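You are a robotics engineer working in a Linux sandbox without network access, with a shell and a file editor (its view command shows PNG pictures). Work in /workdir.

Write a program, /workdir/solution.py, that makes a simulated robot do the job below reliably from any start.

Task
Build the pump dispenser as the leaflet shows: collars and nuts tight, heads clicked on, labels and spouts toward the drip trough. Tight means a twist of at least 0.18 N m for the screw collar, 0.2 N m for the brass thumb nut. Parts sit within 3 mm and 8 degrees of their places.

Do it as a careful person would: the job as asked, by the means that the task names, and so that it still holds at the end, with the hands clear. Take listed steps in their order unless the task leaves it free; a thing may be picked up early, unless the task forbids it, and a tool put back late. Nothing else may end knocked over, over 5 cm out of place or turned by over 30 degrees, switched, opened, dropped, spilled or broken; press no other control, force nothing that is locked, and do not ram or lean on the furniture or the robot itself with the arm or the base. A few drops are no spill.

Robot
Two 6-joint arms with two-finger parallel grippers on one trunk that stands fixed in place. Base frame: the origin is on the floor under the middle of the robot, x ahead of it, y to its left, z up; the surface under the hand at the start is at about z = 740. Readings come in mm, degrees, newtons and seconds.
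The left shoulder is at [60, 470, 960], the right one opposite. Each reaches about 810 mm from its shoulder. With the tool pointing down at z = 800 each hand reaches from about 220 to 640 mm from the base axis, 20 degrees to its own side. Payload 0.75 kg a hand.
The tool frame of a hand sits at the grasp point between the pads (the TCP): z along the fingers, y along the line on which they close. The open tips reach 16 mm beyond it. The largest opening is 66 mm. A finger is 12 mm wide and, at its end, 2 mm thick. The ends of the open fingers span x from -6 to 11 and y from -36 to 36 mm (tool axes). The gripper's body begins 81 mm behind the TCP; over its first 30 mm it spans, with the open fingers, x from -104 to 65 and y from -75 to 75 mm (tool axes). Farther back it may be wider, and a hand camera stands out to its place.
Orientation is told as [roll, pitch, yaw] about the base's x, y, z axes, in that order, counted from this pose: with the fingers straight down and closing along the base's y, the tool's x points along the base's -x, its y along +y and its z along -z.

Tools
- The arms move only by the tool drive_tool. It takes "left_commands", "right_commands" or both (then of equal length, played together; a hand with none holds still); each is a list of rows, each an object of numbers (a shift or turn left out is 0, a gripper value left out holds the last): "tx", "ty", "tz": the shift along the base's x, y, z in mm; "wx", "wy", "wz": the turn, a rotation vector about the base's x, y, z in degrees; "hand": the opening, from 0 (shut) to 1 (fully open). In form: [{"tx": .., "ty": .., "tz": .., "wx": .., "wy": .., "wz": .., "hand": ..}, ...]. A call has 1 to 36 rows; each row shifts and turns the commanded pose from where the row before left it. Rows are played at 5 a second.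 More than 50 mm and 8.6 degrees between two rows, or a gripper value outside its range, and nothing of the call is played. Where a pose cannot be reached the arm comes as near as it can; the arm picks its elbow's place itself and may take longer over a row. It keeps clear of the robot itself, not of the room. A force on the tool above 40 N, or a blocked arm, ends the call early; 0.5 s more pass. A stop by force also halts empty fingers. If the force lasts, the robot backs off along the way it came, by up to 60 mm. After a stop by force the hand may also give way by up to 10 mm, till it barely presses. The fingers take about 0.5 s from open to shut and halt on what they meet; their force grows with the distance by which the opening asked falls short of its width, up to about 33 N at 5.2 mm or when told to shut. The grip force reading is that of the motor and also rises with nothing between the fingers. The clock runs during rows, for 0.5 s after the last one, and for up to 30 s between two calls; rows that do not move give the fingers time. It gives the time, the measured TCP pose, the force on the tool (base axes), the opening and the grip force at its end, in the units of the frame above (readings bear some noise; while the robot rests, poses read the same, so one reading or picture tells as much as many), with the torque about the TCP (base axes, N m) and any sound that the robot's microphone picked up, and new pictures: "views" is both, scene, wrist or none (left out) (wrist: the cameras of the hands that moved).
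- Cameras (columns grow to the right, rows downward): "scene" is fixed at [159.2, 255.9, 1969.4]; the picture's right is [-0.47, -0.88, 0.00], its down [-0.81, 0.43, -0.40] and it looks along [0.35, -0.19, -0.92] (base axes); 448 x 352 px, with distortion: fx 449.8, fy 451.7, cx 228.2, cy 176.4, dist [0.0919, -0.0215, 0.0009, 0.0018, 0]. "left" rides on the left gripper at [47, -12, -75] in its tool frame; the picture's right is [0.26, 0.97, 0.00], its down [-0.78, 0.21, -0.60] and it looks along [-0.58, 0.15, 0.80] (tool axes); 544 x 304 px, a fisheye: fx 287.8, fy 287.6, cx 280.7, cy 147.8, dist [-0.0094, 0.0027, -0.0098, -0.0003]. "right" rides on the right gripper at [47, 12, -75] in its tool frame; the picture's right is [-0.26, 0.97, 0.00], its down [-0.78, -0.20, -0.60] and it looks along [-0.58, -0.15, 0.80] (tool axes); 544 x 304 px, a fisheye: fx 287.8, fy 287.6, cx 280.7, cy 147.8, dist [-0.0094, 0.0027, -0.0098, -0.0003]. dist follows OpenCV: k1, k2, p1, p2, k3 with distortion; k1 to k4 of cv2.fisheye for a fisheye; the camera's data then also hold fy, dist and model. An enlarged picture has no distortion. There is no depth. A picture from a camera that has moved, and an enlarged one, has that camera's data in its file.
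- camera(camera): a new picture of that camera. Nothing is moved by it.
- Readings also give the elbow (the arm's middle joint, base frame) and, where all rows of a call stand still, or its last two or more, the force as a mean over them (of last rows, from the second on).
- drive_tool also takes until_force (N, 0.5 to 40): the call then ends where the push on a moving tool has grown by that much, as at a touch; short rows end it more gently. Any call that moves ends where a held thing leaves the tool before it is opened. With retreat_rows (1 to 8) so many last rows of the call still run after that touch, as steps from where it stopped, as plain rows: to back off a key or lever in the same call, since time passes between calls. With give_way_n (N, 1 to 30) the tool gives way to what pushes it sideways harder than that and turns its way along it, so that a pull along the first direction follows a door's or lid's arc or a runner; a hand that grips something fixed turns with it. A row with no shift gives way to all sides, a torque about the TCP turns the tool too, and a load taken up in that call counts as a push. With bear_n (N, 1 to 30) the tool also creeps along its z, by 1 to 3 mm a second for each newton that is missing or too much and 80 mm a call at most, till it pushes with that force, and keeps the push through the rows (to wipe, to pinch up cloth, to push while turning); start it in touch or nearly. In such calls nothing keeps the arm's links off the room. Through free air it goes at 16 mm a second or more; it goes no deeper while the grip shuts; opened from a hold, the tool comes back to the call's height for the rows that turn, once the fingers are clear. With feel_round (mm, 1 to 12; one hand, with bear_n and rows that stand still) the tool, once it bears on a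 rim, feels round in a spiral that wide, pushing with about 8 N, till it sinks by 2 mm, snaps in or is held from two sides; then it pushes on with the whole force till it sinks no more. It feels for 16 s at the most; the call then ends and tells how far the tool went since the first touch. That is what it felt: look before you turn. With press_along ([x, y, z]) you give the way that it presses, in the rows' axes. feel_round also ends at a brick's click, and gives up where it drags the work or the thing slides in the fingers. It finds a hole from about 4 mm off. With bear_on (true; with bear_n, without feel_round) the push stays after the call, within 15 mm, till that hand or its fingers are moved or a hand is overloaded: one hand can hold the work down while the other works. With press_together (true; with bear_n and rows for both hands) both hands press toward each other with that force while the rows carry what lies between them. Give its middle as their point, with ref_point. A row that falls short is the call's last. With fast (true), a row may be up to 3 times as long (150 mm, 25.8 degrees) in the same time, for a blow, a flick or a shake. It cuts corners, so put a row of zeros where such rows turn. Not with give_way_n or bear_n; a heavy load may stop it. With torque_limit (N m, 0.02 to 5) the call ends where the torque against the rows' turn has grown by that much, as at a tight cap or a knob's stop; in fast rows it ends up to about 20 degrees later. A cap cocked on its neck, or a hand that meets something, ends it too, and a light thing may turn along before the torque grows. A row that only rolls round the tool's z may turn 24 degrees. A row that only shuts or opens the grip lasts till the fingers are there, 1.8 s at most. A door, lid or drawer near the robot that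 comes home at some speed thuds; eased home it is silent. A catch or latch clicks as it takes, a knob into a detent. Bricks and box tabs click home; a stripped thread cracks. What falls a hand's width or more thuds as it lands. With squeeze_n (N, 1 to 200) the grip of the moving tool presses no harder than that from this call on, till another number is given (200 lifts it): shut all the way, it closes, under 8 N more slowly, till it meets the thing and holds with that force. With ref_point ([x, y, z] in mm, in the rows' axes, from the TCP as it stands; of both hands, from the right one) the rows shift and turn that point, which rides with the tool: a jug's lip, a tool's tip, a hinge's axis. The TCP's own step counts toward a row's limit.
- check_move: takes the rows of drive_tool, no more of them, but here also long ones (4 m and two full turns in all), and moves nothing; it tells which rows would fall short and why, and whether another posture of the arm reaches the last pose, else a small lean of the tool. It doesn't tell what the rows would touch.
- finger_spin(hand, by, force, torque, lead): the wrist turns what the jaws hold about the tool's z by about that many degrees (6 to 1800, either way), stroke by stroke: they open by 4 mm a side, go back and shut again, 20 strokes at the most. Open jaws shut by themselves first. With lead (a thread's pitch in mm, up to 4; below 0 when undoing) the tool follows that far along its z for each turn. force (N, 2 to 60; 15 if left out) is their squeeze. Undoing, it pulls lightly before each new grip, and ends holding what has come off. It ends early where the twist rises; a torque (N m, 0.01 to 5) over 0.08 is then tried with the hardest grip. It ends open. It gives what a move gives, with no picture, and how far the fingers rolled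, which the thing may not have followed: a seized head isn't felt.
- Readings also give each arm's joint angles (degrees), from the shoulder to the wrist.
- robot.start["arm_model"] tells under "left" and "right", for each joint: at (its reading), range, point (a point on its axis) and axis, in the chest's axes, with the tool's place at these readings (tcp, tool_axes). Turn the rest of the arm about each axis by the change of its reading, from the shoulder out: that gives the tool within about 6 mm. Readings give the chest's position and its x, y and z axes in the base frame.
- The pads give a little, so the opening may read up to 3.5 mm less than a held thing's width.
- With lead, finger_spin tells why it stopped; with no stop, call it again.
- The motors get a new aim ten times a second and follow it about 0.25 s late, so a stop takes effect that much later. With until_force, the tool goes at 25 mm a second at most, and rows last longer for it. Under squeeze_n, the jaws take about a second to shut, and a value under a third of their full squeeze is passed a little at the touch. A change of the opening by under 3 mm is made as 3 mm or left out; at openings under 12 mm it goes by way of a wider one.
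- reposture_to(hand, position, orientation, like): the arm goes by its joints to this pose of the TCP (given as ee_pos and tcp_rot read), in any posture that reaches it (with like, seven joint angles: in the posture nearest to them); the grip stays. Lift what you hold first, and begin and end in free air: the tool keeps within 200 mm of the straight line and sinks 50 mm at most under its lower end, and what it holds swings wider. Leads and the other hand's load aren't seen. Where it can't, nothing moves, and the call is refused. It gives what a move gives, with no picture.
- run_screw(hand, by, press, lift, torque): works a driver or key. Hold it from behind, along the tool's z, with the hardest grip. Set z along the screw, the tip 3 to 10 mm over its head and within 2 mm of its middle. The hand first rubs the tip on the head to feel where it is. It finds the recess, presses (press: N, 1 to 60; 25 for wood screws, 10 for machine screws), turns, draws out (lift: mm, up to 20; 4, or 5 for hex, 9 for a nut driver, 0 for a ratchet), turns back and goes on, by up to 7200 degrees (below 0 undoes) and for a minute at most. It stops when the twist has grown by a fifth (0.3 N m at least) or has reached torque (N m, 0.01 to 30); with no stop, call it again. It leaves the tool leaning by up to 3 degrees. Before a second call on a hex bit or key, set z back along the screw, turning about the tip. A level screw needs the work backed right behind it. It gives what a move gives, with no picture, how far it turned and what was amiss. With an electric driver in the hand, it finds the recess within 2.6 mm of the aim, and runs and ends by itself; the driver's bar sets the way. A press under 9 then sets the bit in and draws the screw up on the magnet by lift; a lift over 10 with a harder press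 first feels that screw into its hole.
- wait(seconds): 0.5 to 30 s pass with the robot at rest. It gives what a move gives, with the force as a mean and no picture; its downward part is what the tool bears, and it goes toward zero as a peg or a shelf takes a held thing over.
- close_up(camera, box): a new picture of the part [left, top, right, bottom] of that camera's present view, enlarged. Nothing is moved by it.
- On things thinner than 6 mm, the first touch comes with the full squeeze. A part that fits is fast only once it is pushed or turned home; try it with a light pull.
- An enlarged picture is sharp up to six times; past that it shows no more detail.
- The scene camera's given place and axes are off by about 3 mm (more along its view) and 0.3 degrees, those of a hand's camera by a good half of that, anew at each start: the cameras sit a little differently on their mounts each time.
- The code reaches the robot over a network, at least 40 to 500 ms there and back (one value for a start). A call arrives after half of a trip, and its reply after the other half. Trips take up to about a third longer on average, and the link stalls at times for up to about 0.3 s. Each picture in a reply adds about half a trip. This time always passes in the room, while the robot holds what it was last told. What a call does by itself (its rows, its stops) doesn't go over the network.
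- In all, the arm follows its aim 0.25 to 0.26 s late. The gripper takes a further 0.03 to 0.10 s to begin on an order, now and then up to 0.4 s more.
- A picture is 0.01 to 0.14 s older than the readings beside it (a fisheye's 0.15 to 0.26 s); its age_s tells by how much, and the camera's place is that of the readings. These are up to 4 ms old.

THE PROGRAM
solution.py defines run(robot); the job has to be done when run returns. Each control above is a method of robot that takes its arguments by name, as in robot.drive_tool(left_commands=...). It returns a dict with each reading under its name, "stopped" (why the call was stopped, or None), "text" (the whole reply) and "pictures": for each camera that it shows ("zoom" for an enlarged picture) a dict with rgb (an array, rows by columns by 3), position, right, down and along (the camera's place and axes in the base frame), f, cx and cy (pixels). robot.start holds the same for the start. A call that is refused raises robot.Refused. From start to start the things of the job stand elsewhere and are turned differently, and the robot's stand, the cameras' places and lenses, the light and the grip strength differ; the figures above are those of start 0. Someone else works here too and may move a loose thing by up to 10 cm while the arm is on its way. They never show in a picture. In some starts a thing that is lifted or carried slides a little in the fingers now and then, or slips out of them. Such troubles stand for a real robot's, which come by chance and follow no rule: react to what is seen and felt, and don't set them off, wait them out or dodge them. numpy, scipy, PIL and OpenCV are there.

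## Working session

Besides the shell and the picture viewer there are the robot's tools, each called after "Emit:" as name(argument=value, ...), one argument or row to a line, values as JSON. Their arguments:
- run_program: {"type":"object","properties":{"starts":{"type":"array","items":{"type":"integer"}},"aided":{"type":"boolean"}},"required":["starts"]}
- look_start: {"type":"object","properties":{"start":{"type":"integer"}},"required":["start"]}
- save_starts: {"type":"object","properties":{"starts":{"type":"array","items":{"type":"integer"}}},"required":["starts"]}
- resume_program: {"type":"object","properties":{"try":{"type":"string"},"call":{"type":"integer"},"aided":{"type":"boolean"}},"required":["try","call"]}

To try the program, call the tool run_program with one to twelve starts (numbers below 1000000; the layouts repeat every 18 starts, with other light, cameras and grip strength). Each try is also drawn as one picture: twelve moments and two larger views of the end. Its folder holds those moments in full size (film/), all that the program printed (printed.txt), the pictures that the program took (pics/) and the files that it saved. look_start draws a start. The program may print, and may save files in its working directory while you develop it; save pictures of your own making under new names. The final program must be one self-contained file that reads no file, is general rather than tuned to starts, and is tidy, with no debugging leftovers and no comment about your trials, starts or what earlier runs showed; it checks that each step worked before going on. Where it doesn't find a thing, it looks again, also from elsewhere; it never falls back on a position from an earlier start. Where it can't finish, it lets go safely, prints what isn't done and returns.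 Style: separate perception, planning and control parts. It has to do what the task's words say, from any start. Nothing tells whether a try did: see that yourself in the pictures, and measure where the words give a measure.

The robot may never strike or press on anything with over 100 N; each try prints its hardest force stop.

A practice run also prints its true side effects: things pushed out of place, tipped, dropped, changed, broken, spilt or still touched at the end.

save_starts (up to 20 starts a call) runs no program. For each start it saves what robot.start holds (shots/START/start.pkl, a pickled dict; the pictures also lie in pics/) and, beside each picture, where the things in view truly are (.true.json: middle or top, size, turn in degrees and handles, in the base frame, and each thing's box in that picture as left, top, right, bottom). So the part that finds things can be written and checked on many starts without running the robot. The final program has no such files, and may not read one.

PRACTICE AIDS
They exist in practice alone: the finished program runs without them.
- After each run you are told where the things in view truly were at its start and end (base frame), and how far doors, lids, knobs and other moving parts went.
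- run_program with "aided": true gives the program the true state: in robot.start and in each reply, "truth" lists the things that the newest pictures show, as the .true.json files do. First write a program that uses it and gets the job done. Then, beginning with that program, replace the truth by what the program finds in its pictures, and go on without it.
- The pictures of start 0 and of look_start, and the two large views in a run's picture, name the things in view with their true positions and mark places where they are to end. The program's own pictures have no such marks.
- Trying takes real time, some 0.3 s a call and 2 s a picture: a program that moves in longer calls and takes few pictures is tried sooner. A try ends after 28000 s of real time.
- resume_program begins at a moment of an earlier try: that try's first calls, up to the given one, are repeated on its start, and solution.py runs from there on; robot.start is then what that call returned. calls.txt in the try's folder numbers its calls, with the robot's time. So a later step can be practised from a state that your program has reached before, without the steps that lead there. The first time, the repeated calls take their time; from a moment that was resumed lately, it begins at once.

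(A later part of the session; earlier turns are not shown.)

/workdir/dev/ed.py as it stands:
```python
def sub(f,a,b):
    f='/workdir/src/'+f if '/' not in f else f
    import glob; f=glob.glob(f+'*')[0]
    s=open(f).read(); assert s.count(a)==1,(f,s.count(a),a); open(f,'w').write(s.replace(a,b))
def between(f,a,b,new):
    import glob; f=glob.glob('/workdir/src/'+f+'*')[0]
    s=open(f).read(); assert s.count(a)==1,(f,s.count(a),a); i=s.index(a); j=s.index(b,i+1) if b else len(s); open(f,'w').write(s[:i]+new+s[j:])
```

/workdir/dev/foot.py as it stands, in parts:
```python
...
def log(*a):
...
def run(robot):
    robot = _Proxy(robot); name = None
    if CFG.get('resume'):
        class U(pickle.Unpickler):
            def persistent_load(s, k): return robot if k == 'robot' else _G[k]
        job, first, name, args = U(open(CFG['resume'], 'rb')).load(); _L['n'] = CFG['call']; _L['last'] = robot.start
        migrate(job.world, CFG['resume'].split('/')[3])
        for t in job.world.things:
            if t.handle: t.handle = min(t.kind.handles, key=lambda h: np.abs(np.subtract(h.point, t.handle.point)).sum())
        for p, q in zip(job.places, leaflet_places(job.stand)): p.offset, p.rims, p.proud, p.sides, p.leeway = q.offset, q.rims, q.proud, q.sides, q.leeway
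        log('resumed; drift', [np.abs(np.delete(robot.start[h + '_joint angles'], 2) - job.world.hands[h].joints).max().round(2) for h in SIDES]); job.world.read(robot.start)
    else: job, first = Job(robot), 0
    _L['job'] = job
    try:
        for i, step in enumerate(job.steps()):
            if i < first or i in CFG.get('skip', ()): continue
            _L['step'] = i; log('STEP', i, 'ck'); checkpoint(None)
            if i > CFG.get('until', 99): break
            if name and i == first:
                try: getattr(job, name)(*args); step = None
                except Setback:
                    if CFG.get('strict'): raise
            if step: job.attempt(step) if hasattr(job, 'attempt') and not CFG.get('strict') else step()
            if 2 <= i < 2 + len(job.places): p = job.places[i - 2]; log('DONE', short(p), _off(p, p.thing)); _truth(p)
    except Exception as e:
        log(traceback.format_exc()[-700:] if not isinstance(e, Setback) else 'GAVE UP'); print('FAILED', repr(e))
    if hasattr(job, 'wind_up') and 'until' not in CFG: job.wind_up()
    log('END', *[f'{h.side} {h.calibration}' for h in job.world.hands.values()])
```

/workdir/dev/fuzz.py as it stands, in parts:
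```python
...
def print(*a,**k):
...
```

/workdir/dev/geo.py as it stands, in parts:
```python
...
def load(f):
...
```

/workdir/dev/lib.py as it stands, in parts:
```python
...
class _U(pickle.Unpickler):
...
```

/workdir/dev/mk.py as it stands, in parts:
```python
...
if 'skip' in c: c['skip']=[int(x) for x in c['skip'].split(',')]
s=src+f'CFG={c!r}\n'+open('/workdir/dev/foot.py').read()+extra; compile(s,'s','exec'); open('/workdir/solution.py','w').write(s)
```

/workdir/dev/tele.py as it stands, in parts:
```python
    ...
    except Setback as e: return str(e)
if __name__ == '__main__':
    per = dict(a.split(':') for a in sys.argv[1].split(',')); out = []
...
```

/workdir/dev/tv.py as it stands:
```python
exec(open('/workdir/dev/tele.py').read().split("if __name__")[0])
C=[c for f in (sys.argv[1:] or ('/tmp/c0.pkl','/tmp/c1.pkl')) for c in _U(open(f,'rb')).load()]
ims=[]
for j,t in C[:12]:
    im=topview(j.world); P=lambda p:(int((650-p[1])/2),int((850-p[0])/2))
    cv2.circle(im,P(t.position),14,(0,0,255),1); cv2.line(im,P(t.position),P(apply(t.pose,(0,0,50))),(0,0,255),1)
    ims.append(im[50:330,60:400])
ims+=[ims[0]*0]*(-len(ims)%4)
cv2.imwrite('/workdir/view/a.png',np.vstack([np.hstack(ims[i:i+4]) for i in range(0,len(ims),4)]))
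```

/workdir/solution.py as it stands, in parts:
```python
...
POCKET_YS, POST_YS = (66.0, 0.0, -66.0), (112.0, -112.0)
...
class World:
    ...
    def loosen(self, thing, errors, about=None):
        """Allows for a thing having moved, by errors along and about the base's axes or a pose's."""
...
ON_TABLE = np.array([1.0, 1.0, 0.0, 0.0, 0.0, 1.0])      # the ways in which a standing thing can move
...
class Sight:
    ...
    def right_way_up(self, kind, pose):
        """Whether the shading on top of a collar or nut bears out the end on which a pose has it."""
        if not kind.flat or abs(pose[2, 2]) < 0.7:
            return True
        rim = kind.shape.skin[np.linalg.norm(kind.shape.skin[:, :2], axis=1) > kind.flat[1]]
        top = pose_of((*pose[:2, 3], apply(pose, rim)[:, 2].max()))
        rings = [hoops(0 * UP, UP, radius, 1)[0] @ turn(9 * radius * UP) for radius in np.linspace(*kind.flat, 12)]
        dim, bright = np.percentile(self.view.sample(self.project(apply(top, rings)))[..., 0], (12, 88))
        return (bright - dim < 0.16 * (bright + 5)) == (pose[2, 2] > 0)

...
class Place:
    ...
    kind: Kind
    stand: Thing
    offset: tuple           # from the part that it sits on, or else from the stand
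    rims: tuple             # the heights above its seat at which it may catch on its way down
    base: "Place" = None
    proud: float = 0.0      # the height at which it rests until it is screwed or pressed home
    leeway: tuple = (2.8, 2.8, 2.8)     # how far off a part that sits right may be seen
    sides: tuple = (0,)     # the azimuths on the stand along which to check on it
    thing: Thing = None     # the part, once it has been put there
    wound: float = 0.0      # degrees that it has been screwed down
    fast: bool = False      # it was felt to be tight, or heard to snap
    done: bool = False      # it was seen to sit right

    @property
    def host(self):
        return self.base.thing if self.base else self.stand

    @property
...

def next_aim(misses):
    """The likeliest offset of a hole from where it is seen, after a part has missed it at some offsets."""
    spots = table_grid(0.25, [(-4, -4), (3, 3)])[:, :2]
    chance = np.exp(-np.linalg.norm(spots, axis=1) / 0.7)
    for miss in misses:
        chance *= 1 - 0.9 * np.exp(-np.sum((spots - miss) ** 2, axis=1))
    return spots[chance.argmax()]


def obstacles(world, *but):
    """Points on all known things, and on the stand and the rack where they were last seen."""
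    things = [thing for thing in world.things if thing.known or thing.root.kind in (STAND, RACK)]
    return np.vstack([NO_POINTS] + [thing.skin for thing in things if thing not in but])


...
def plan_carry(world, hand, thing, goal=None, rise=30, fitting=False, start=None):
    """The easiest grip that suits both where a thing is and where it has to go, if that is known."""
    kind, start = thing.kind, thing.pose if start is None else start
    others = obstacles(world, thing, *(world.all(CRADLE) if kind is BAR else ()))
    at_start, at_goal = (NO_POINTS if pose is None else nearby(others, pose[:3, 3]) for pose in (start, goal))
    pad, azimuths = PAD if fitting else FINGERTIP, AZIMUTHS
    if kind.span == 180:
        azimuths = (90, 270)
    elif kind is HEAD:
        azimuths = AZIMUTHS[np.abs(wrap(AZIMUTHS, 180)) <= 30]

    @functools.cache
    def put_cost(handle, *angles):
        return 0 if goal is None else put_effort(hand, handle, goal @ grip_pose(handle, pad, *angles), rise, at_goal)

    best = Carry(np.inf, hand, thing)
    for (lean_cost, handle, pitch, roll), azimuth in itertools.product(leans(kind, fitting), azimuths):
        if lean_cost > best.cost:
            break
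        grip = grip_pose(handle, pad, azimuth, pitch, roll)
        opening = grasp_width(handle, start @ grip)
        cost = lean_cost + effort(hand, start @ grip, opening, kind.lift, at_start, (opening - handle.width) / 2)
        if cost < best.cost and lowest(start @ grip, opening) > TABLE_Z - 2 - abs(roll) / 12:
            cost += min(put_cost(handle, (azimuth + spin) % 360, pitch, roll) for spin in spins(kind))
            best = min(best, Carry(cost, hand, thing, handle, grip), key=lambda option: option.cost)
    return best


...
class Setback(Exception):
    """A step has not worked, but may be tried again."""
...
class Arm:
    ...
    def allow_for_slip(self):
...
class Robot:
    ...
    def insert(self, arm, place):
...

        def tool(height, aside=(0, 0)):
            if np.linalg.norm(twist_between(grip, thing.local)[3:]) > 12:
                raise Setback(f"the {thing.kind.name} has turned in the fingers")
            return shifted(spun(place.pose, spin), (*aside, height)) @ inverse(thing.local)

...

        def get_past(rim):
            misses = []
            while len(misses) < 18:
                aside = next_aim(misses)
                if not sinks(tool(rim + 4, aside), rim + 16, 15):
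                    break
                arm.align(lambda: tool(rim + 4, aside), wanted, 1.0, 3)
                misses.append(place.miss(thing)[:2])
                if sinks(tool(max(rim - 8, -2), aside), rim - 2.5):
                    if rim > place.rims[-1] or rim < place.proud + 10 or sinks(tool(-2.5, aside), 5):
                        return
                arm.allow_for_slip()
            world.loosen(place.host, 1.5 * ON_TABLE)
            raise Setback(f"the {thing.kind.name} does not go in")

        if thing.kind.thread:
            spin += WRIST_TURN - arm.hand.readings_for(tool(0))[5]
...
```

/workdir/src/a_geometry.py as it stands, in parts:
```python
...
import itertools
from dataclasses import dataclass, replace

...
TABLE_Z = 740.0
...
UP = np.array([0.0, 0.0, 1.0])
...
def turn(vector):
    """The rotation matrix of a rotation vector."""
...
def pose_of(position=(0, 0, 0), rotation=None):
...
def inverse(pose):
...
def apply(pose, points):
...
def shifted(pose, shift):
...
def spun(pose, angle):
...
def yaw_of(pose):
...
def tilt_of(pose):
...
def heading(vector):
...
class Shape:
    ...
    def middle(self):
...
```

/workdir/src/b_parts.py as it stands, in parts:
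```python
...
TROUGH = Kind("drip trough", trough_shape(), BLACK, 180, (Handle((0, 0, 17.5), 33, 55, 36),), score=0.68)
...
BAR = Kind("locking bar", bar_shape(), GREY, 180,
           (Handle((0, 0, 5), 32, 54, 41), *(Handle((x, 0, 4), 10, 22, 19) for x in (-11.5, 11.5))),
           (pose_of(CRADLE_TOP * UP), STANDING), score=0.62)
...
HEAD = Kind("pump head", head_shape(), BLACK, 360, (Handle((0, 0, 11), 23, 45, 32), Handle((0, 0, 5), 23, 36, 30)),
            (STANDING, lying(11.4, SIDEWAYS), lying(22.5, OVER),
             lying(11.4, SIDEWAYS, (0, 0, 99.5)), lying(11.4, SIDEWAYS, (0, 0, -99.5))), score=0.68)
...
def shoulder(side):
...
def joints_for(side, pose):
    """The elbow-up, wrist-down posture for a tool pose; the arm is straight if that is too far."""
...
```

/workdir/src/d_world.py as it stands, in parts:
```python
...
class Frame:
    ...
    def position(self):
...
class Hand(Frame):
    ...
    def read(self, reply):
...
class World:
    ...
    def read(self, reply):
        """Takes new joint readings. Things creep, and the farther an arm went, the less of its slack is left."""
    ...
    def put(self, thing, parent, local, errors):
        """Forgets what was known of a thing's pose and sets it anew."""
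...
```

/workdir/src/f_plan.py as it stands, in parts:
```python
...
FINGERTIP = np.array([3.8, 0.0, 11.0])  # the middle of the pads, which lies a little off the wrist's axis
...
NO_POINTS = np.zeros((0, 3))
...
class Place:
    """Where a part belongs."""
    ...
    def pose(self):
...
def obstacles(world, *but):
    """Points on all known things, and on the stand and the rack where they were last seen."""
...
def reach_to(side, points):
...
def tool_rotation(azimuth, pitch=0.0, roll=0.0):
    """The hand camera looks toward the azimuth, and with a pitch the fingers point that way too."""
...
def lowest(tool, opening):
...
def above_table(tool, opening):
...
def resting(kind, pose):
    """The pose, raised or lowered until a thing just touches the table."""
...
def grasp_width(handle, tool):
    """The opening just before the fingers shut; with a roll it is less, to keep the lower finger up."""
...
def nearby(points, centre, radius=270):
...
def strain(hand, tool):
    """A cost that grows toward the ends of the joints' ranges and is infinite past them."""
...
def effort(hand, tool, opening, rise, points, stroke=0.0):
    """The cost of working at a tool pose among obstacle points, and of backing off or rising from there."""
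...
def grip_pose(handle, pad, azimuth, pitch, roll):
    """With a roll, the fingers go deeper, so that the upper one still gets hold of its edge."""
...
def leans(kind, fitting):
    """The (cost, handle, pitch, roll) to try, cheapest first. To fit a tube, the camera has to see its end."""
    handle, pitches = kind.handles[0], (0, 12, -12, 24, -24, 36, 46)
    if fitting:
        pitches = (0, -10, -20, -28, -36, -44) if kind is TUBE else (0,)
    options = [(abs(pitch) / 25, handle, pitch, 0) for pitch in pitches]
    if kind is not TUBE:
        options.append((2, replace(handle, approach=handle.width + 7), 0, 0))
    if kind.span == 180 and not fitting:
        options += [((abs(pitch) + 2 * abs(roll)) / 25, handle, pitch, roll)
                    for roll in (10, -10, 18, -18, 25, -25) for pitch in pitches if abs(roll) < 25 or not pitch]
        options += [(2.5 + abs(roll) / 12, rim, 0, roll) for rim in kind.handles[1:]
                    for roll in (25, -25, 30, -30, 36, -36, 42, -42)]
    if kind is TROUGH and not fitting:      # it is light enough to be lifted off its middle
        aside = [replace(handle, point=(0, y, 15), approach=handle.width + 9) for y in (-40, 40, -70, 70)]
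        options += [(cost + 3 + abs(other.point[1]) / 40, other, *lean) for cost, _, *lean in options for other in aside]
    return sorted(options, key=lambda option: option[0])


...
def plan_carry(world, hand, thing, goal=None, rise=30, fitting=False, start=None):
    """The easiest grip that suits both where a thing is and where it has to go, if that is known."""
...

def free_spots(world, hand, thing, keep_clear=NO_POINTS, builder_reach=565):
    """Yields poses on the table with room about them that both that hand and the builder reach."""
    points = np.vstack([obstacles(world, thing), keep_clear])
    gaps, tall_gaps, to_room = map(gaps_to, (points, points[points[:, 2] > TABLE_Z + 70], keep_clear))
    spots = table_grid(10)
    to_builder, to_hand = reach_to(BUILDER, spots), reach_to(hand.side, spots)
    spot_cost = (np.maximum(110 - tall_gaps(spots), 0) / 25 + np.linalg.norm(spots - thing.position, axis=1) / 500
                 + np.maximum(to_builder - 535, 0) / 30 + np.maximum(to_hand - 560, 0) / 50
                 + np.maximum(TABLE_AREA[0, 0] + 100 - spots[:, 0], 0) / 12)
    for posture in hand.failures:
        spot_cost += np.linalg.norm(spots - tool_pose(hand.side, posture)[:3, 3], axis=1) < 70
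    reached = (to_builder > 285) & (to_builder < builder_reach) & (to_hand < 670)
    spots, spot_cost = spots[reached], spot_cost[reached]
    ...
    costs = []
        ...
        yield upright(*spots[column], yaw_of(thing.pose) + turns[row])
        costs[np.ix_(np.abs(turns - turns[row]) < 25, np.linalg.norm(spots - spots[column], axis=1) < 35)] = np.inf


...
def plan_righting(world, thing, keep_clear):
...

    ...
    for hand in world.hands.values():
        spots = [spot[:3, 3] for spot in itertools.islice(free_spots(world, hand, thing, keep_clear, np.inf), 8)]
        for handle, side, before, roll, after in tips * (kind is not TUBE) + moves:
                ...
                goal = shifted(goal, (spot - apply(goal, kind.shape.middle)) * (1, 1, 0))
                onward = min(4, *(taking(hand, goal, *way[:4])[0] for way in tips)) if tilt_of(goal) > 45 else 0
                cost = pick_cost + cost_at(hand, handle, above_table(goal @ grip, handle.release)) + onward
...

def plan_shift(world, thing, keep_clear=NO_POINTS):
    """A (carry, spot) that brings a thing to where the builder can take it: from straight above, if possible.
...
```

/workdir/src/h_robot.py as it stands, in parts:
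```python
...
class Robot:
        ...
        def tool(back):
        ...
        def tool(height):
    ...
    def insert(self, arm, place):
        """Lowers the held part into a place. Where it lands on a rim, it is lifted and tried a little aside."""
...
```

View /workdir/view/a.png

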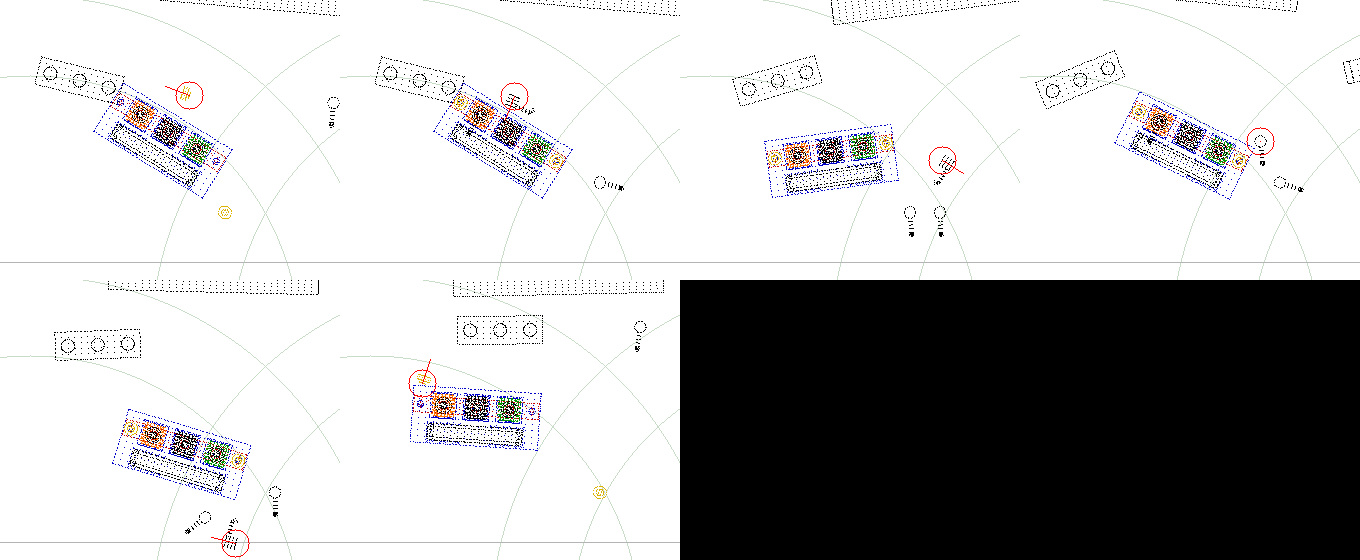

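```bash
cd /workdir; cat > /tmp/t4.py <<'E'
exec(open('/workdir/dev/tele.py').read().split("if __name__")[0])
C=[c for f in ('keep/small0.pkl','keep/small1.pkl') for c in _U(open(f,'rb')).load()]
for k in map(int,sys.argv[1:]):
    j,t=C[k]; j.record=False
    for i in range(4):
        p=plan_shift(j.world,t)
        print(k,t.position.round(),round(tilt_of(t.pose)),'end',round(heading(t.pose[:3,2])),'spout z',round(-t.pose[2,0],2), p and (p[0].hand.side,round(p[0].cost,1),round(180-tilt_of(t.pose@p[0].grip))))
        if not p or tilt_of(t.pose)<45: break
        j.world.put(t,None,p[1],np.ones(6)*.1)
E
python /tmp/t4.py 2 3 0 5
```

```text
2 [429.   6. 751.] 90 end -122 spout z -0.17 ('left', np.float64(12.9), 0)
2 [346. 133. 751.] 90 end -112 spout z -0.17 ('left', np.float64(12.1), 0)
2 [346. 133. 751.] 90 end -112 spout z -0.17 ('left', np.float64(12.1), 0)
2 [346. 133. 751.] 90 end -112 spout z -0.17 ('left', np.float64(12.1), 0)
3 [467.  49. 762.] 180 end -175 spout z 0.0 None
0 [560. 151. 753.] 90 end 70 spout z 1.0 None
5 [544. 365. 753.] 90 end -19 spout z 1.0 None
```

```bash
cd /workdir; python - <<'E'
import sys; sys.path.insert(0,'dev')
from ed import *
sub('f','''        options += [(cost + 3 + abs(other.point[1]) / 40, other, *lean) for cost, _, *lean in options for other in aside]
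''','''        options += [(cost + 3 + abs(end.point[1]) / 40, end, *lean) for cost, _, *lean in options for end in ends]
''')
sub('f','        aside = [replace(','        ends = [replace(')
sub('f','onward = min(4, *','onward = min(12, *')
E
python /tmp/t4.py 2
```

```text
2 [429.   6. 751.] 90 end -122 spout z -0.17 ('left', np.float64(12.9), 0)
2 [346. 133. 751.] 90 end -112 spout z -0.17 ('left', np.float64(12.1), 0)
2 [346. 133. 751.] 90 end -112 spout z -0.17 ('left', np.float64(12.1), 0)
2 [346. 133. 751.] 90 end -112 spout z -0.17 ('left', np.float64(12.1), 0)
```

```bash
cd /workdir; cat > /tmp/t5.py <<'E'
exec(open('/workdir/dev/tele.py').read().split("if __name__")[0])
C=[c for f in ('keep/small0.pkl','keep/small1.pkl') for c in _U(open(f,'rb')).load()]
j,thing=C[2]; world=j.world; kind=HEAD
for rep in range(2):
  points=obstacles(world,thing); handle=kind.handles[1]
  def cost_at(hand, tool): return effort(hand, tool, handle.approach, 30, nearby(points, tool[:3, 3]))
  for hand in world.hands.values():
    r=tool_rotation(heading(thing.pose[:3,2]),-24,0); tool=above_table(pose_of(apply(thing.pose, handle.point) - r @ FINGERTIP, r), handle.approach)
    print(hand.side,'take',cost_at(hand,tool),strain(hand,tool),joints_for(hand.side,tool).round())
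    grip=inverse(thing.pose)@tool
    for spot in [s[:3,3] for s in itertools.islice(free_spots(world, hand, thing, NO_POINTS, np.inf), 16)] if cost_at(hand,tool)<np.inf else []:
        o=[]
        for slew in (20,60,100,-20,-60,-100):
            az=heading(spot - shoulder(hand.side)) + slew
            goal = resting(kind, pose_of(spot, tool_rotation(az, 52, 0) @ grip[:3, :3].T)); goal = shifted(goal, (spot - apply(goal, kind.shape.middle)) * (1, 1, 0))
            o.append(cost_at(hand,above_table(goal @ grip, handle.release)))
        print('  ',spot[:2],np.array(o))
  world.put(thing,None,plan_shift(world,thing)[1],np.ones(6)*.1)
E
python /tmp/t5.py
```

```text
left take inf inf [ 60.  80.  11. -21.  99. -64.]
right take inf inf [ 51.  48.  77.   5.  31. 170.]
left take 0.35287682043638735 0.1899543138436588 [ 59.  46.  82. -20.  68. -42.]
   [325. 130.] [inf inf inf inf inf inf]
   [325. 170.] [inf inf inf inf inf inf]
   [325. 130.] [inf inf inf inf inf inf]
   [325. 130.] [inf inf inf inf inf inf]
   [325. 170.] [inf inf inf inf inf inf]
   [325. 170.] [inf inf inf inf inf inf]
   [325. 130.] [inf inf inf inf inf inf]
   [325. 150.] [inf inf inf inf inf inf]
   [325. 170.] [inf inf inf inf inf inf]
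   [345. 440.] [ inf  inf 6.16  inf  inf 1.06]
   [375. 460.] [ inf  inf  inf  inf 1.52 0.99]
   [415. 470.] [ inf 3.91  inf  inf 1.36 0.91]
   [345. 480.] [ inf  inf  inf  inf  inf 1.06]
   [325. 170.] [inf inf inf inf inf inf]
   [455. 470.] [ inf  inf  inf  inf 1.22 0.84]
   [325. 190.] [inf inf inf inf inf inf]
right take inf inf [ 64.  62.  49.   2.  45. 175.]
```

```bash
cd /workdir; python - <<'E'
import sys; sys.path.insert(0,'dev')
from ed import *
sub('f','onward = min(12, *','onward = min(4, *')
sub('f','''builder_reach=565):
    """Yields poses on the table with room about them that both that hand and the builder reach."""''','''builder_reach=565, turn_apart=25):
    """Yields distinct poses on the table with room about them that both that hand and the builder reach."""''')
sub('f','''        costs[np.ix_(np.abs(turns - turns[row]) < 25, np.linalg.norm(spots - spots[column], axis=1) < 35)] = np.inf
''','''        alike = np.ix_(np.abs(turns - turns[row]) < turn_apart, np.linalg.norm(spots - spots[column], axis=1) < 35)
        costs[alike] = np.inf
''')
sub('f','keep_clear, np.inf), 8)]','keep_clear, np.inf, 360), 8)]')
E
awk 'length>120{print FILENAME": "length}' src/*.py; python /tmp/t4.py 2;  bash dev/dz flask:3,bar:3; grep -h room /tmp/d[01].txt; sort -k6 -n -r /tmp/d[01].txt | head -3
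```

```text
2 [429.   6. 751.] 90 end -122 spout z -0.17 ('left', np.float64(12.2), 0)
2 [344. 479. 751.] 90 end 62 spout z -0.17 ('left', np.float64(2.2), 24)
2 [364. 483. 743.] 14 end -98 spout z -0.04 ('left', np.float64(0.7), 14)
shampoo_flask 0/105; conditioner_flask 2/99; locking_bar 2/108; body_wash_flask 0/78; 
4 1 conditioner_flask 90 FAIL 3s [624. 291. 769.] the stand cannot be broug
6 4 conditioner_flask 90 FAIL 19s [721. 466. 762.] no conditioner flask can
15 12 locking_bar 0 FAIL 1s [ 568. -126.  740.] no locking bar can be taken
15 12 locking_bar 0 FAIL 1s [ 619. -188.  740.] no locking bar can be taken
15 4 conditioner_flask 90 room 9s [467. 415. 762.] 
3 3 shampoo_flask 90 room 7s [450. 413. 762.] 
6 4 conditioner_flask 90 FAIL 19s [721. 466. 762.] no conditioner flask can be taken to its place
15 4 conditioner_flask 90 room 9s [467. 415. 762.] 
8 1 conditioner_flask 90 ok 8s [504. 289. 762.] 
```

```bash
cd /workdir; cp /tmp/c0.pkl keep/big0.pkl; cp /tmp/c1.pkl keep/big1.pkl; rm -f view/a.png; python dev/tv.py; cat > /tmp/t6.py <<'E'
exec(open('/workdir/dev/tele.py').read().split("if __name__")[0])
for j,t in _U(open('keep/big1.pkl','rb')).load():
    w=j.world; print(t.position, yaw_of(t.pose))
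    for hand in w.hands.values():
        c=plan_carry(w,hand,t); print(hand.side,c.cost,reach_to(hand.side,t.position), heading(t.position-shoulder(hand.side)))
        pts=nearby(obstacles(w,t,j.cradle),t.position); o=[]
        for (lc,h,pitch,roll),az in itertools.product(leans(BAR,False),(90,270)):
            g=t.pose@grip_pose(h,FINGERTIP,az,pitch,roll); op=grasp_width(h,g)
            if strain(hand,g)<np.inf: o.append((h.width,pitch,roll,az,round(lowest(g,op)-TABLE_Z,1),round(effort(hand,g,op,25,pts),1)))
        print('  ',np.array(o)[:8].tolist())
E
python /tmp/t6.py
```

```text
[ 567.52 -125.61  740.  ] 37.13810120802158
left inf 782.5098287981696 -49.56542394837523
   []
right inf 613.338521074786 34.160202818025496
   [[32.0, 0.0, 10.0, 270.0, -5.2, inf], [32.0, 0.0, -10.0, 90.0, -5.2, inf], [32.0, 12.0, 10.0, 270.0, -6.0, inf], [32.0, -12.0, 10.0, 270.0, -5.9, inf], [32.0, 12.0, -10.0, 90.0, -6.0, inf], [32.0, -12.0, -10.0, 90.0, -5.9, inf], [32.0, 0.0, 18.0, 270.0, -10.0, inf], [32.0, 0.0, -18.0, 90.0, -10.0, inf]]
[ 618.59 -188.15  740.  ] 13.25518176895094
left inf 863.2423492782807 -49.67766456937626
   []
right inf 625.6720776930442 26.77421222560136
   [[32.0, 0.0, 10.0, 270.0, -5.2, inf], [32.0, 0.0, -10.0, 90.0, -5.2, inf], [32.0, -12.0, 10.0, 270.0, -5.9, inf], [32.0, 12.0, -10.0, 90.0, -6.0, inf], [32.0, 0.0, 18.0, 270.0, -10.0, inf], [32.0, 0.0, -18.0, 90.0, -10.0, inf], [32.0, -24.0, 10.0, 270.0, -6.3, inf], [32.0, 24.0, -10.0, 90.0, -6.4, inf]]
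```

View /workdir/view/a.png

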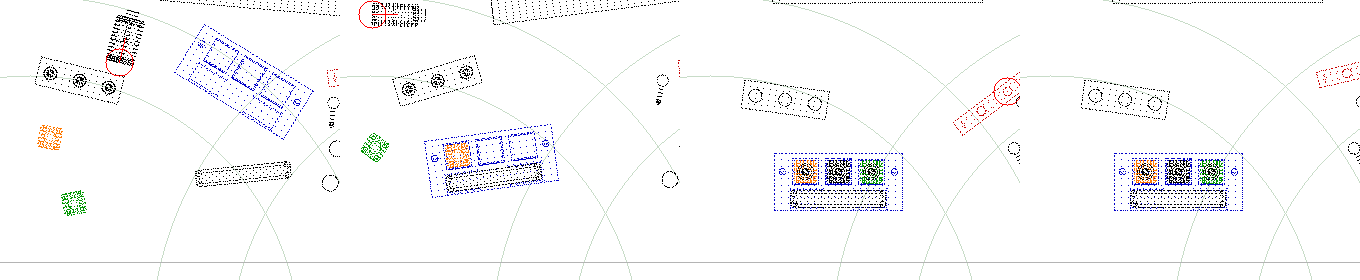

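```bash
cd /workdir; sed -i "s/print('  ',np.array(o)\[:8\].tolist())/print('  ',[x[2:] for x in np.array(o).tolist() if x[0]<20], [(x.kind.name,x.position[:2].round().tolist(), plan_shift(w,x,t.skin) is not None) for x in w.all() if x.loose and x is not t and gaps_to(t.skin)(x.skin).min()<70])/" /tmp/t6.py; python /tmp/t6.py | grep -A1 right
```

```text
right inf 613.338521074786 34.160202818025496
   [[25.0, 270.0, -4.6, inf], [-25.0, 90.0, -4.6, inf], [25.0, 270.0, -4.6, 6.3], [-25.0, 90.0, -4.6, 6.3], [30.0, 270.0, -5.4, inf], [-30.0, 90.0, -5.4, inf], [30.0, 270.0, -5.4, inf], [-30.0, 90.0, -5.4, inf], [36.0, 270.0, -6.3, inf], [-36.0, 90.0, -6.3, inf]] [('pump head', [592.0, -211.0], True), ('pump head', [546.0, -154.0], True), ('pump head', [453.0, -138.0], True)]
--
right inf 625.6720776930442 26.77421222560136
   [[25.0, 270.0, -4.6, inf], [-25.0, 90.0, -4.6, inf], [25.0, 270.0, -4.6, 8.1], [-25.0, 90.0, -4.6, 6.1], [30.0, 270.0, -5.4, inf], [-30.0, 90.0, -5.4, 9.1], [30.0, 270.0, -5.4, inf], [-30.0, 90.0, -5.4, inf], [36.0, 270.0, -6.3, inf], [-36.0, 90.0, -6.3, inf], [36.0, 270.0, -6.3, inf], [-36.0, 90.0, -6.3, inf], [-42.0, 90.0, -6.9, inf]] [('pump head', [592.0, -211.0], True), ('pump head', [546.0, -154.0], True), ('thumb nut', [583.0, -322.0], True), ('thumb nut', [621.0, -374.0], True)]
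```

```bash
cd /workdir; grep -n "def table_grid" -A5 src/a_geometry.py; python - <<'E'
import sys; sys.path.insert(0,'dev')
from ed import *
sub('f','TABLE_Z - 2 - abs(roll) / 12','TABLE_Z - 2 - abs(roll) / 9')
between('f','def next_aim(misses):','def obstacles','''def next_aim(misses, lever):
    """The likeliest offset of a place from where it is seen, after a part has missed it at some offsets.

    An offset is (x, y, yaw). The yaw counts by how far it moves holes that lie a lever's length from the middle.
    """
    steps, scale = np.arange(-4, 4, 0.25), np.array([1, 1, np.radians(lever)])
    aims = np.array(list(itertools.product(steps, steps, steps / 2 if lever else [0])))
    chance = np.exp(-np.linalg.norm(aims * scale, axis=1) / 0.7)
    for miss in misses:
        chance *= 1 - 0.9 * np.exp(-np.sum(((aims - miss) * scale) ** 2, axis=1))
    return aims[chance.argmax()]


''')
sub('a','import dataclass, replace','import dataclass, field, replace')
sub('f','''    thing: Thing = None     # the part, once it has been put there
''','''    misses: dict = field(default_factory=dict)      # for each rim, the offsets at which the part has caught on it
    thing: Thing = None     # the part, once it has been put there
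''')
sub('h','def tool(height, aside=(0, 0)):','def tool(height, aside=(0, 0, 0)):')
sub('h','shifted(spun(place.pose, spin), (*aside, height))','shifted(spun(place.pose, spin + aside[2]), (*aside[:2], height))')
sub('h','''            misses = []
            while len(misses) < 18:
                aside = next_aim(misses)
''','''            misses = place.misses.setdefault(rim, [])
            while len(misses) < 18:
                aside = next_aim(misses, POST_YS[0] * (thing.kind is BAR))
''')
sub('h','misses.append(place.miss(thing)[:2])','misses.append(place.miss(thing)[[0, 1, 5]])')
sub('h','''                        return
                arm.allow_for_slip()
            world.loosen(place.host, 1.5 * ON_TABLE)
            raise Setback(f"the {thing.kind.name} does not go in")
''','''                        return True
                arm.allow_for_slip()
            return False
''')
sub('h','''            get_past(rim)
''','''            passed = get_past(rim)
            del place.misses[rim]
            if not passed:
                world.loosen(place.host, 1.5 * ON_TABLE)
                raise Setback(f"the {thing.kind.name} does not go in")
''')
sub('/workdir/dev/foot.py',"        log('resumed; drift'","        for p in job.places: p.misses = getattr(p, 'misses', {})\n        log('resumed; drift'")
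E
cat > /tmp/t7.py <<'E'
exec(open('/workdir/dev/lib.py').read())
for lever in (0,112):
    m=[]; t=time.time()
    for i in range(14): m.append(next_aim(m,lever))
    print(np.array(m).round(2).tolist(), time.time()-t)
E
python /tmp/t7.py; awk 'length>120{print FILENAME": "length}' src/*.py; python dev/mk.py until=12
```

```text
111:def table_grid(step, area=TABLE_AREA):
112-    x, y = np.meshgrid(*(np.arange(low, high + 1, step) for low, high in np.transpose(area)))
113-    return np.c_[x.ravel(), y.ravel(), np.full(x.size, TABLE_Z)]
114-
115-
116-def around(point, radius):
[[0.0, 0.0, 0.0], [-0.75, -0.25, 0.0], [0.75, 0.5, 0.0], [0.5, -1.0, 0.0], [-0.5, 1.0, 0.0], [-0.75, -1.25, 0.0], [1.5, -0.25, 0.0], [-1.5, 0.5, 0.0], [0.5, 1.5, 0.0], [0.5, -2.0, 0.0], [-2.0, -0.75, 0.0], [1.75, 1.0, 0.0], [-1.0, 2.0, 0.0], [1.75, -1.25, 0.0]] 0.0056231021881103516
[[0.0, 0.0, 0.0], [-0.25, -0.25, -0.38], [0.25, 0.5, 0.38], [0.0, -1.0, 0.25], [1.0, 0.25, -0.25], [-1.0, 0.5, 0.12], [0.0, 1.25, -0.25], [1.25, -0.5, 0.25], [-1.25, -0.75, 0.0], [0.5, -1.25, -0.38], [-0.5, -0.25, 0.75], [-1.0, 0.5, -0.62], [1.25, 1.25, 0.25], [0.5, 0.25, -0.88]] 0.18880343437194824
```

Emit:
run_program(
  starts=[142,143],
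  aided=true,
)

```text
start 142: the program ran to its end; ended at 1048 s after 599 calls; force stops 0; side effects: none; picture: runs/060_start142/film.png
truly, at the start (base frame, mm): dispenser stand middle [534.0, 94.0, 812.0], turned -93.0 degrees; drip trough middle [395.0, 141.0, 749.0], turned -87.0 degrees; shampoo flask middle [334.0, 169.0, 793.0], turned -79.0 degrees; dip tube middle [644.0, 432.0, 821.0], turned -97.0 degrees; conditioner flask middle [524.0, 310.0, 793.0], turned -106.0 degrees; dip tube middle [637.0, 372.0, 821.0], turned -97.0 degrees; body wash flask middle [459.0, 456.0, 793.0], turned -49.0 degrees; dip tube middle [630.0, 313.0, 821.0], turned -97.0 degrees; locking bar middle [629.0, -240.0, 762.0], turned -96.0 degrees; screw collar middle [343.0, -78.0, 748.0], turned -56.0 degrees; pump head middle [412.0, -7.0, 751.0], turned -66.0 degrees; screw collar middle [434.0, -119.0, 748.0], turned -66.0 degrees; pump head middle [510.0, -107.0, 751.0], turned -68.0 degrees; screw collar middle [544.0, -280.0, 748.0], turned -125.0 degrees; pump head middle [435.0, -229.0, 751.0], turned -87.0 degrees; brass thumb nut middle [340.0, -262.0, 747.0], turned -110.0 degrees
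truly, at the end (base frame, mm): dispenser stand middle [452.0, 244.0, 812.0], turned -81.0 degrees; drip trough middle [418.0, 240.0, 759.0], turned -81.0 degrees; shampoo flask middle [463.0, 312.0, 803.0], turned -83.0 degrees; dip tube middle [462.0, 312.0, 829.0], turned -50.0 degrees; conditioner flask middle [473.0, 247.0, 803.0], turned -83.0 degrees; dip tube middle [473.0, 247.0, 829.0], turned -155.0 degrees; body wash flask middle [483.0, 182.0, 803.0], turned -83.0 degrees; dip tube middle [482.0, 182.0, 829.0], turned -160.0 degrees; locking bar middle [474.0, 247.0, 866.0], turned -81.0 degrees; screw collar middle [463.0, 312.0, 853.0], turned -71.0 degrees; pump head middle [313.0, 123.0, 751.0], turned -67.0 degrees; screw collar middle [473.0, 247.0, 853.0], turned -48.0 degrees; pump head middle [510.0, -107.0, 751.0], turned -68.0 degrees; screw collar middle [483.0, 182.0, 853.0], turned -127.0 degrees; pump head middle [435.0, -229.0, 751.0], turned -87.0 degrees; brass thumb nut middle [340.0, -262.0, 747.0], turned -110.0 degrees
Trying again, as the shampoo flask slipped out of the fingers.
Trying again, as the locking bar slipped out of the fingers.

start 143: the program ran to its end; ended at 1156 s after 623 calls; force stops 0; side effects: none; picture: runs/060_start143/film.png
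truly, at the start (base frame, mm): dispenser stand middle [538.0, 57.0, 812.0], turned -96.0 degrees; drip trough middle [410.0, 49.0, 749.0], turned -84.0 degrees; shampoo flask middle [381.0, 220.0, 793.0], turned -126.0 degrees; dip tube middle [511.0, 450.0, 821.0], turned -56.0 degrees; conditioner flask middle [432.0, 307.0, 793.0], turned -70.0 degrees; dip tube middle [545.0, 400.0, 821.0], turned -56.0 degrees; body wash flask middle [423.0, 420.0, 793.0], turned -62.0 degrees; dip tube middle [578.0, 350.0, 821.0], turned -56.0 degrees; locking bar middle [637.0, -233.0, 762.0], turned -68.0 degrees; screw collar middle [368.0, -118.0, 748.0], turned -103.0 degrees; pump head middle [504.0, -135.0, 751.0], turned -84.0 degrees; screw collar middle [430.0, -148.0, 748.0], turned -51.0 degrees; pump head middle [529.0, -185.0, 751.0], turned -85.0 degrees; screw collar middle [449.0, -224.0, 748.0], turned -99.0 degrees; pump head middle [528.0, -283.0, 751.0], turned -89.0 degrees; brass thumb nut middle [458.0, -325.0, 747.0], turned -83.0 degrees
truly, at the end (base frame, mm): dispenser stand middle [328.0, 122.0, 812.0], turned -94.0 degrees; drip trough middle [295.0, 125.0, 759.0], turned -94.0 degrees; shampoo flask middle [353.0, 187.0, 803.0], turned -96.0 degrees; dip tube middle [354.0, 187.0, 829.0], turned -70.0 degrees; conditioner flask middle [349.0, 121.0, 803.0], turned -96.0 degrees; dip tube middle [350.0, 121.0, 829.0], turned 147.0 degrees; body wash flask middle [345.0, 55.0, 803.0], turned -95.0 degrees; dip tube middle [345.0, 55.0, 829.0], turned -125.0 degrees; locking bar middle [350.0, 122.0, 866.0], turned -93.0 degrees; screw collar middle [353.0, 187.0, 853.0], turned -172.0 degrees; pump head middle [504.0, -135.0, 751.0],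 turned -84.0 degrees; screw collar middle [345.0, 55.0, 853.0], turned 36.0 degrees; pump head middle [529.0, -185.0, 751.0], turned -85.0 degrees; screw collar middle [349.0, 121.0, 853.0], turned 158.0 degrees; pump head middle [528.0, -283.0, 751.0], turned -89.0 degrees; brass thumb nut middle [458.0, -325.0, 747.0], turned -83.0 degrees
Trying again, as the screw collar is not where it was.
```

```bash
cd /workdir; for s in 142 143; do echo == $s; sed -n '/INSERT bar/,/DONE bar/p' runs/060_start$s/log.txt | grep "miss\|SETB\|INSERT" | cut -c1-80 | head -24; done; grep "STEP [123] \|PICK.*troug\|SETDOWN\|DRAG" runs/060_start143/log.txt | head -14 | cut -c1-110
```

```text
== 142
 563   990 INSERT bar ck
 564   992 SETBACK the locking bar slipped out of the fingers
 569  1001   miss [-102.4 -237.  -121.9    0.    -0.2  -73.3] 
 582  1022 INSERT bar ck
 586  1031   miss [ 1.  -0.1 39.3  0.2 -0.1 -0.1] T 900 y-81 t0
 591  1035   miss [-0.1 -0.4 38.4 -0.  -0.1 -0.1] T 899 y-81 t0
 592  1038   miss [-0.8 -0.1 26.8  0.  -0.  -0.1] T 887 y-82 t0
 593  1039   miss [-0.1  0.9 26.8  0.  -0.1 -0. ] T 887 y-81 t0
 594  1039   miss [-0.   0.8 26.8  0.   0.  -0.1] T 887 y-81 t0
 595  1042   miss [ 0.2 -0.1 14.4 -0.1 -0.1 -0.1] T 875 y-81 t0
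 596  1044   miss [ 0.9 -0.5  1.5 -0.1 -0.3 -0.1] T 862 y-81 t0
 599  1048   miss [ 0.7  0.   2.   0.4 -0.3 -0. ] T 862 y-81 t0
 599  1048   miss [ 0.7  0.   2.   0.4 -0.3 -0. ] T 862 y-81 t0
== 143
 608  1131 INSERT bar ck
 612  1140   miss [-0.6 -0.6 38.  -0.1 -0.1  0.1] T 898 y-93 t0
 615  1143   miss [-0.5 -0.5 38.  -0.2 -0.2 -0. ] T 898 y-93 t0
 616  1146   miss [ 0.3 -0.8 25.9 -0.1 -0.2 -0. ] T 886 y-93 t0
 617  1147   miss [ 0.1 -0.5 25.9 -0.1 -0.1  0.1] T 886 y-93 t0
 618  1147   miss [ 0.6 -0.3 25.7 -0.1  0.  -0. ] T 886 y-93 t0
 619  1150   miss [ 0.1  1.2 14.3  0.   0.  -0. ] T 875 y-93 t0
 620  1152   miss [ 0.6  1.   1.1 -0.2 -0.3 -0.1] T 862 y-93 t0
 623  1156   miss [ 0.5  0.7  1.1  0.1 -0.4 -0.1] T 862 y-93 t0
 623  1156   miss [ 0.5  0.7  1.1  0.1 -0.4 -0.1] T 862 y-93 t0
  18    28 STEP 1 ck
  33    56 SETDOWN [344.9 529.2] 
  33    56 PICK left troug [411.  48. 740.] cost 0.3 tilt 0
  48    86 SETDOWN [588.  549.8] 
  48    86 DRAG left [538.4  55.2 740. ] -6 [-209.2   68.     0. ] tilt 24 y -0
  62   119 STEP 2 ck
  62   119 PICK left troug [588. 550. 740.] cost 5.1 tilt 0
  88   170 STEP 3 ck
 255   463 SETDOWN [278.3 -51.4] 
 270   491 SETDOWN [446.1  59.5] 
 295   548 SETDOWN [485.7 149.7] 
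 580  1078 SETDOWN [468.7   6.9] 
 599  1114 SETDOWN [484.3 150.4] 
```

```bash
cd /workdir; cat > dev/xend.py <<'E'

_leans = leans
def leans(kind, fitting):
    o = _leans(kind, fitting)
    return [(c - 4.75, *r) for c, *r in o if abs(r[0].point[1]) > 60] if kind is TROUGH and not fitting else o
E
python dev/mk.py resume=060_start143:18 until=2 extra=dev/xend.py
```

```text
(no output)
```

Emit:
resume_program(
  try="060_start143",
  call=18,
  aided=true,
)

```text
start 143: the program ran to its end; ended at 172 s after 70 calls; force stops 0; side effects: none; picture: runs/061_start143/film.png
truly, at the start (base frame, mm): dispenser stand middle [538.0, 57.0, 812.0], turned -96.0 degrees; drip trough middle [410.0, 49.0, 749.0], turned -84.0 degrees; shampoo flask middle [381.0, 220.0, 793.0], turned -126.0 degrees; dip tube middle [511.0, 450.0, 821.0], turned -56.0 degrees; conditioner flask middle [432.0, 307.0, 793.0], turned -70.0 degrees; dip tube middle [545.0, 400.0, 821.0], turned -56.0 degrees; body wash flask middle [423.0, 420.0, 793.0], turned -62.0 degrees; dip tube middle [578.0, 350.0, 821.0], turned -56.0 degrees; locking bar middle [637.0, -233.0, 762.0], turned -68.0 degrees; screw collar middle [368.0, -118.0, 748.0], turned -103.0 degrees; pump head middle [504.0, -135.0, 751.0], turned -84.0 degrees; screw collar middle [430.0, -148.0, 748.0], turned -51.0 degrees; pump head middle [529.0, -185.0, 751.0], turned -85.0 degrees; screw collar middle [449.0, -224.0, 748.0], turned -99.0 degrees; pump head middle [528.0, -283.0, 751.0], turned -89.0 degrees; brass thumb nut middle [458.0, -325.0, 747.0], turned -83.0 degrees
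truly, at the end (base frame, mm): dispenser stand middle [328.0, 122.0, 812.0], turned -94.0 degrees; drip trough middle [295.0, 125.0, 759.0], turned -94.0 degrees; shampoo flask middle [345.0, 528.0, 793.0], turned -127.0 degrees; dip tube middle [511.0, 450.0, 821.0], turned -56.0 degrees; conditioner flask middle [432.0, 307.0, 793.0], turned -70.0 degrees; dip tube middle [545.0, 400.0, 821.0], turned -56.0 degrees; body wash flask middle [423.0, 420.0, 793.0], turned -62.0 degrees; dip tube middle [578.0, 350.0, 821.0], turned -56.0 degrees; locking bar middle [637.0, -233.0, 762.0], turned -68.0 degrees; screw collar middle [368.0, -118.0, 748.0], turned -103.0 degrees; pump head middle [504.0, -135.0, 751.0], turned -84.0 degrees; screw collar middle [430.0, -148.0, 748.0], turned -51.0 degrees; pump head middle [529.0, -185.0, 751.0], turned -85.0 degrees; screw collar middle [449.0, -224.0, 748.0], turned -99.0 degrees; pump head middle [528.0, -283.0, 751.0], turned -89.0 degrees; brass thumb nut middle [458.0, -325.0, 747.0], turned -83.0 degrees
```

```bash
cd /workdir; sed -n '/PICK left troug/,/DRAG/p' runs/061_start143/log.txt | grep -v "move\|miss" | cut -c1-100 | head -16
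```

```text
  33    55 PICK left troug [411.  48. 740.] cost 0.3 tilt 0
  36    63   look 0.5s  troug 0.77 d1.3/0.4 | sta67 col89 col82
  38    66   look 0.0s  troug 0.73 d0.7/0.1 | sta69
  40    68   look 0.2s  troug 0.57 d0.4/0.1 | sta68
  41    70   opening 0 200 31.8 33.0
  44    78   look 0.2s  troug 0.84 d7.8/6.0 | rac74
  46    83   opening 36 35.9 0.2
  48    85   look 0.4s  troug 0.90 d0.9/0.5 | rac74
  48    85 SETDOWN [587.1 549. ] 
  48    85 DRAG left [538.   56.1 740. ] -5 [-209.2   68.     0. ] tilt 24 y -0
  62   118 PICK left troug [587. 549. 740.] cost 5.1 tilt 0
  65   127   look 0.4s  troug 0.97 d0.9/0.4 | rac65
  67   130   look 0.1s  troug 0.96 d0.2/0.1 | rac57
  69   132   look 0.0s  troug 0.94 d0.3/0.1 | rac55
  71   134   look 0.0s  troug 0.95 d0.2/0.1 | rac52
  72   136   opening 0 200 31.8 32.1
```

```bash
cd /workdir; rm -rf runs/061_start143/ck runs/061_start143/ov runs/055_start205/ck runs/060_start143/ov; cat > dev/xbias.py <<'E'

_pose = Place.pose.fget
BIAS = pose_of((0.9, 0, 0), turn(0.5 * UP))
Place.pose = property(lambda s: _pose(s) @ BIAS if s.kind is BAR else _pose(s))
E
python dev/mk.py resume=060_start142:582 until=12 extra=dev/xbias.py
```

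```text
(no output)
```

Emit:
resume_program(
  try="060_start142",
  call=582,
  aided=true,
)

```text
start 142: the program ran to its end; ended at 1071 s after 33 calls; force stops 0; side effects: none; picture: runs/062_start142/film.png
truly, at the start (base frame, mm): dispenser stand middle [534.0, 94.0, 812.0], turned -93.0 degrees; drip trough middle [395.0, 141.0, 749.0], turned -87.0 degrees; shampoo flask middle [334.0, 169.0, 793.0], turned -79.0 degrees; dip tube middle [644.0, 432.0, 821.0], turned -97.0 degrees; conditioner flask middle [524.0, 310.0, 793.0], turned -106.0 degrees; dip tube middle [637.0, 372.0, 821.0], turned -97.0 degrees; body wash flask middle [459.0, 456.0, 793.0], turned -49.0 degrees; dip tube middle [630.0, 313.0, 821.0], turned -97.0 degrees; locking bar middle [629.0, -240.0, 762.0], turned -96.0 degrees; screw collar middle [343.0, -78.0, 748.0], turned -56.0 degrees; pump head middle [412.0, -7.0, 751.0], turned -66.0 degrees; screw collar middle [434.0, -119.0, 748.0], turned -66.0 degrees; pump head middle [510.0, -107.0, 751.0], turned -68.0 degrees; screw collar middle [544.0, -280.0, 748.0], turned -125.0 degrees; pump head middle [435.0, -229.0, 751.0], turned -87.0 degrees; brass thumb nut middle [340.0, -262.0, 747.0], turned -110.0 degrees
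truly, at the end (base frame, mm): dispenser stand middle [452.0, 244.0, 812.0], turned -81.0 degrees; drip trough middle [418.0, 240.0, 759.0], turned -81.0 degrees; shampoo flask middle [463.0, 312.0, 803.0], turned -83.0 degrees; dip tube middle [462.0, 312.0, 829.0], turned -50.0 degrees; conditioner flask middle [473.0, 247.0, 803.0], turned -83.0 degrees; dip tube middle [473.0, 247.0, 829.0], turned -155.0 degrees; body wash flask middle [483.0, 182.0, 803.0], turned -83.0 degrees; dip tube middle [482.0, 182.0, 829.0], turned -160.0 degrees; locking bar middle [474.0, 247.0, 866.0], turned -81.0 degrees; screw collar middle [463.0, 312.0, 853.0], turned -71.0 degrees; pump head middle [313.0, 123.0, 751.0], turned -67.0 degrees; screw collar middle [473.0, 247.0, 853.0], turned -48.0 degrees; pump head middle [510.0, -107.0, 751.0], turned -68.0 degrees; screw collar middle [483.0, 182.0, 853.0], turned -127.0 degrees; pump head middle [435.0, -229.0, 751.0], turned -87.0 degrees; brass thumb nut middle [340.0, -262.0, 747.0], turned -110.0 degrees
```

```bash
cd /workdir; grep "miss\|SETB\|INSERT" runs/062_start142/log.txt | cut -c1-80 | head -50
```

```text
 582     0 INSERT bar ck
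 586  1031   miss [ 1.8 -0.6 39.6  0.  -0.4 -0.1] T 900 y-81 t0
 591  1035   miss [-0.3  0.1 36.9 -0.  -0.1 -0.1] T 897 y-81 t0
 592  1038   miss [ 0.4  0.1 27.9 -0.1 -0.3 -0.1] T 888 y-81 t0
 593  1039   miss [ 0.6  0.1 27.5 -0.  -0.3 -0.1] T 888 y-81 t0
 594  1039   miss [ 0.5  0.3 27.2 -0.1 -0.4 -0.1] T 888 y-81 t0
 595  1042   miss [ 1.5 -0.2 16.7 -0.1 -0.4 -0. ] T 871 y-81 t3
 596  1044   miss [ 2.3  0.2 11.7 -0.2 -0.9  0.1] T 862 y-81 t6
 597  1046   miss [ 1.   0.1 25.3  0.1  0.1  0.4] T 876 y-80 t5
 602  1051   miss [ 0.  -0.3 26.6 -0.1  0.1  0.1] T 887 y-81 t1
 603  1053   miss [ 0.9 -0.4 16.   0.  -0.4 -0.1] T 870 y-81 t4
 604  1056   miss [ 1.3  0.2 11.7 -0.1 -0.8 -0. ] T 862 y-81 t5
 605  1057   miss [-0.5 -0.1 24.7  0.2 -0.   0. ] T 876 y-81 t5
 610  1062   miss [-0.5 -1.  25.9  0.1 -0.1 -0.2] T 886 y-81 t1
 611  1064   miss [ 0.1 -0.2 15.2 -0.  -0.2 -0.3] T 875 y-81 t1
 612  1067   miss [ 0.6 -0.4  1.5 -0.1 -0.3 -0.4] T 862 y-81 t0
 615  1070   miss [ 0.3 -0.5  1.9  0.6 -0.6 -0.5] T 862 y-81 t0
 615  1070   miss [ 0.3 -0.5  1.9  0.6 -0.6 -0.5] T 862 y-81 t0
```

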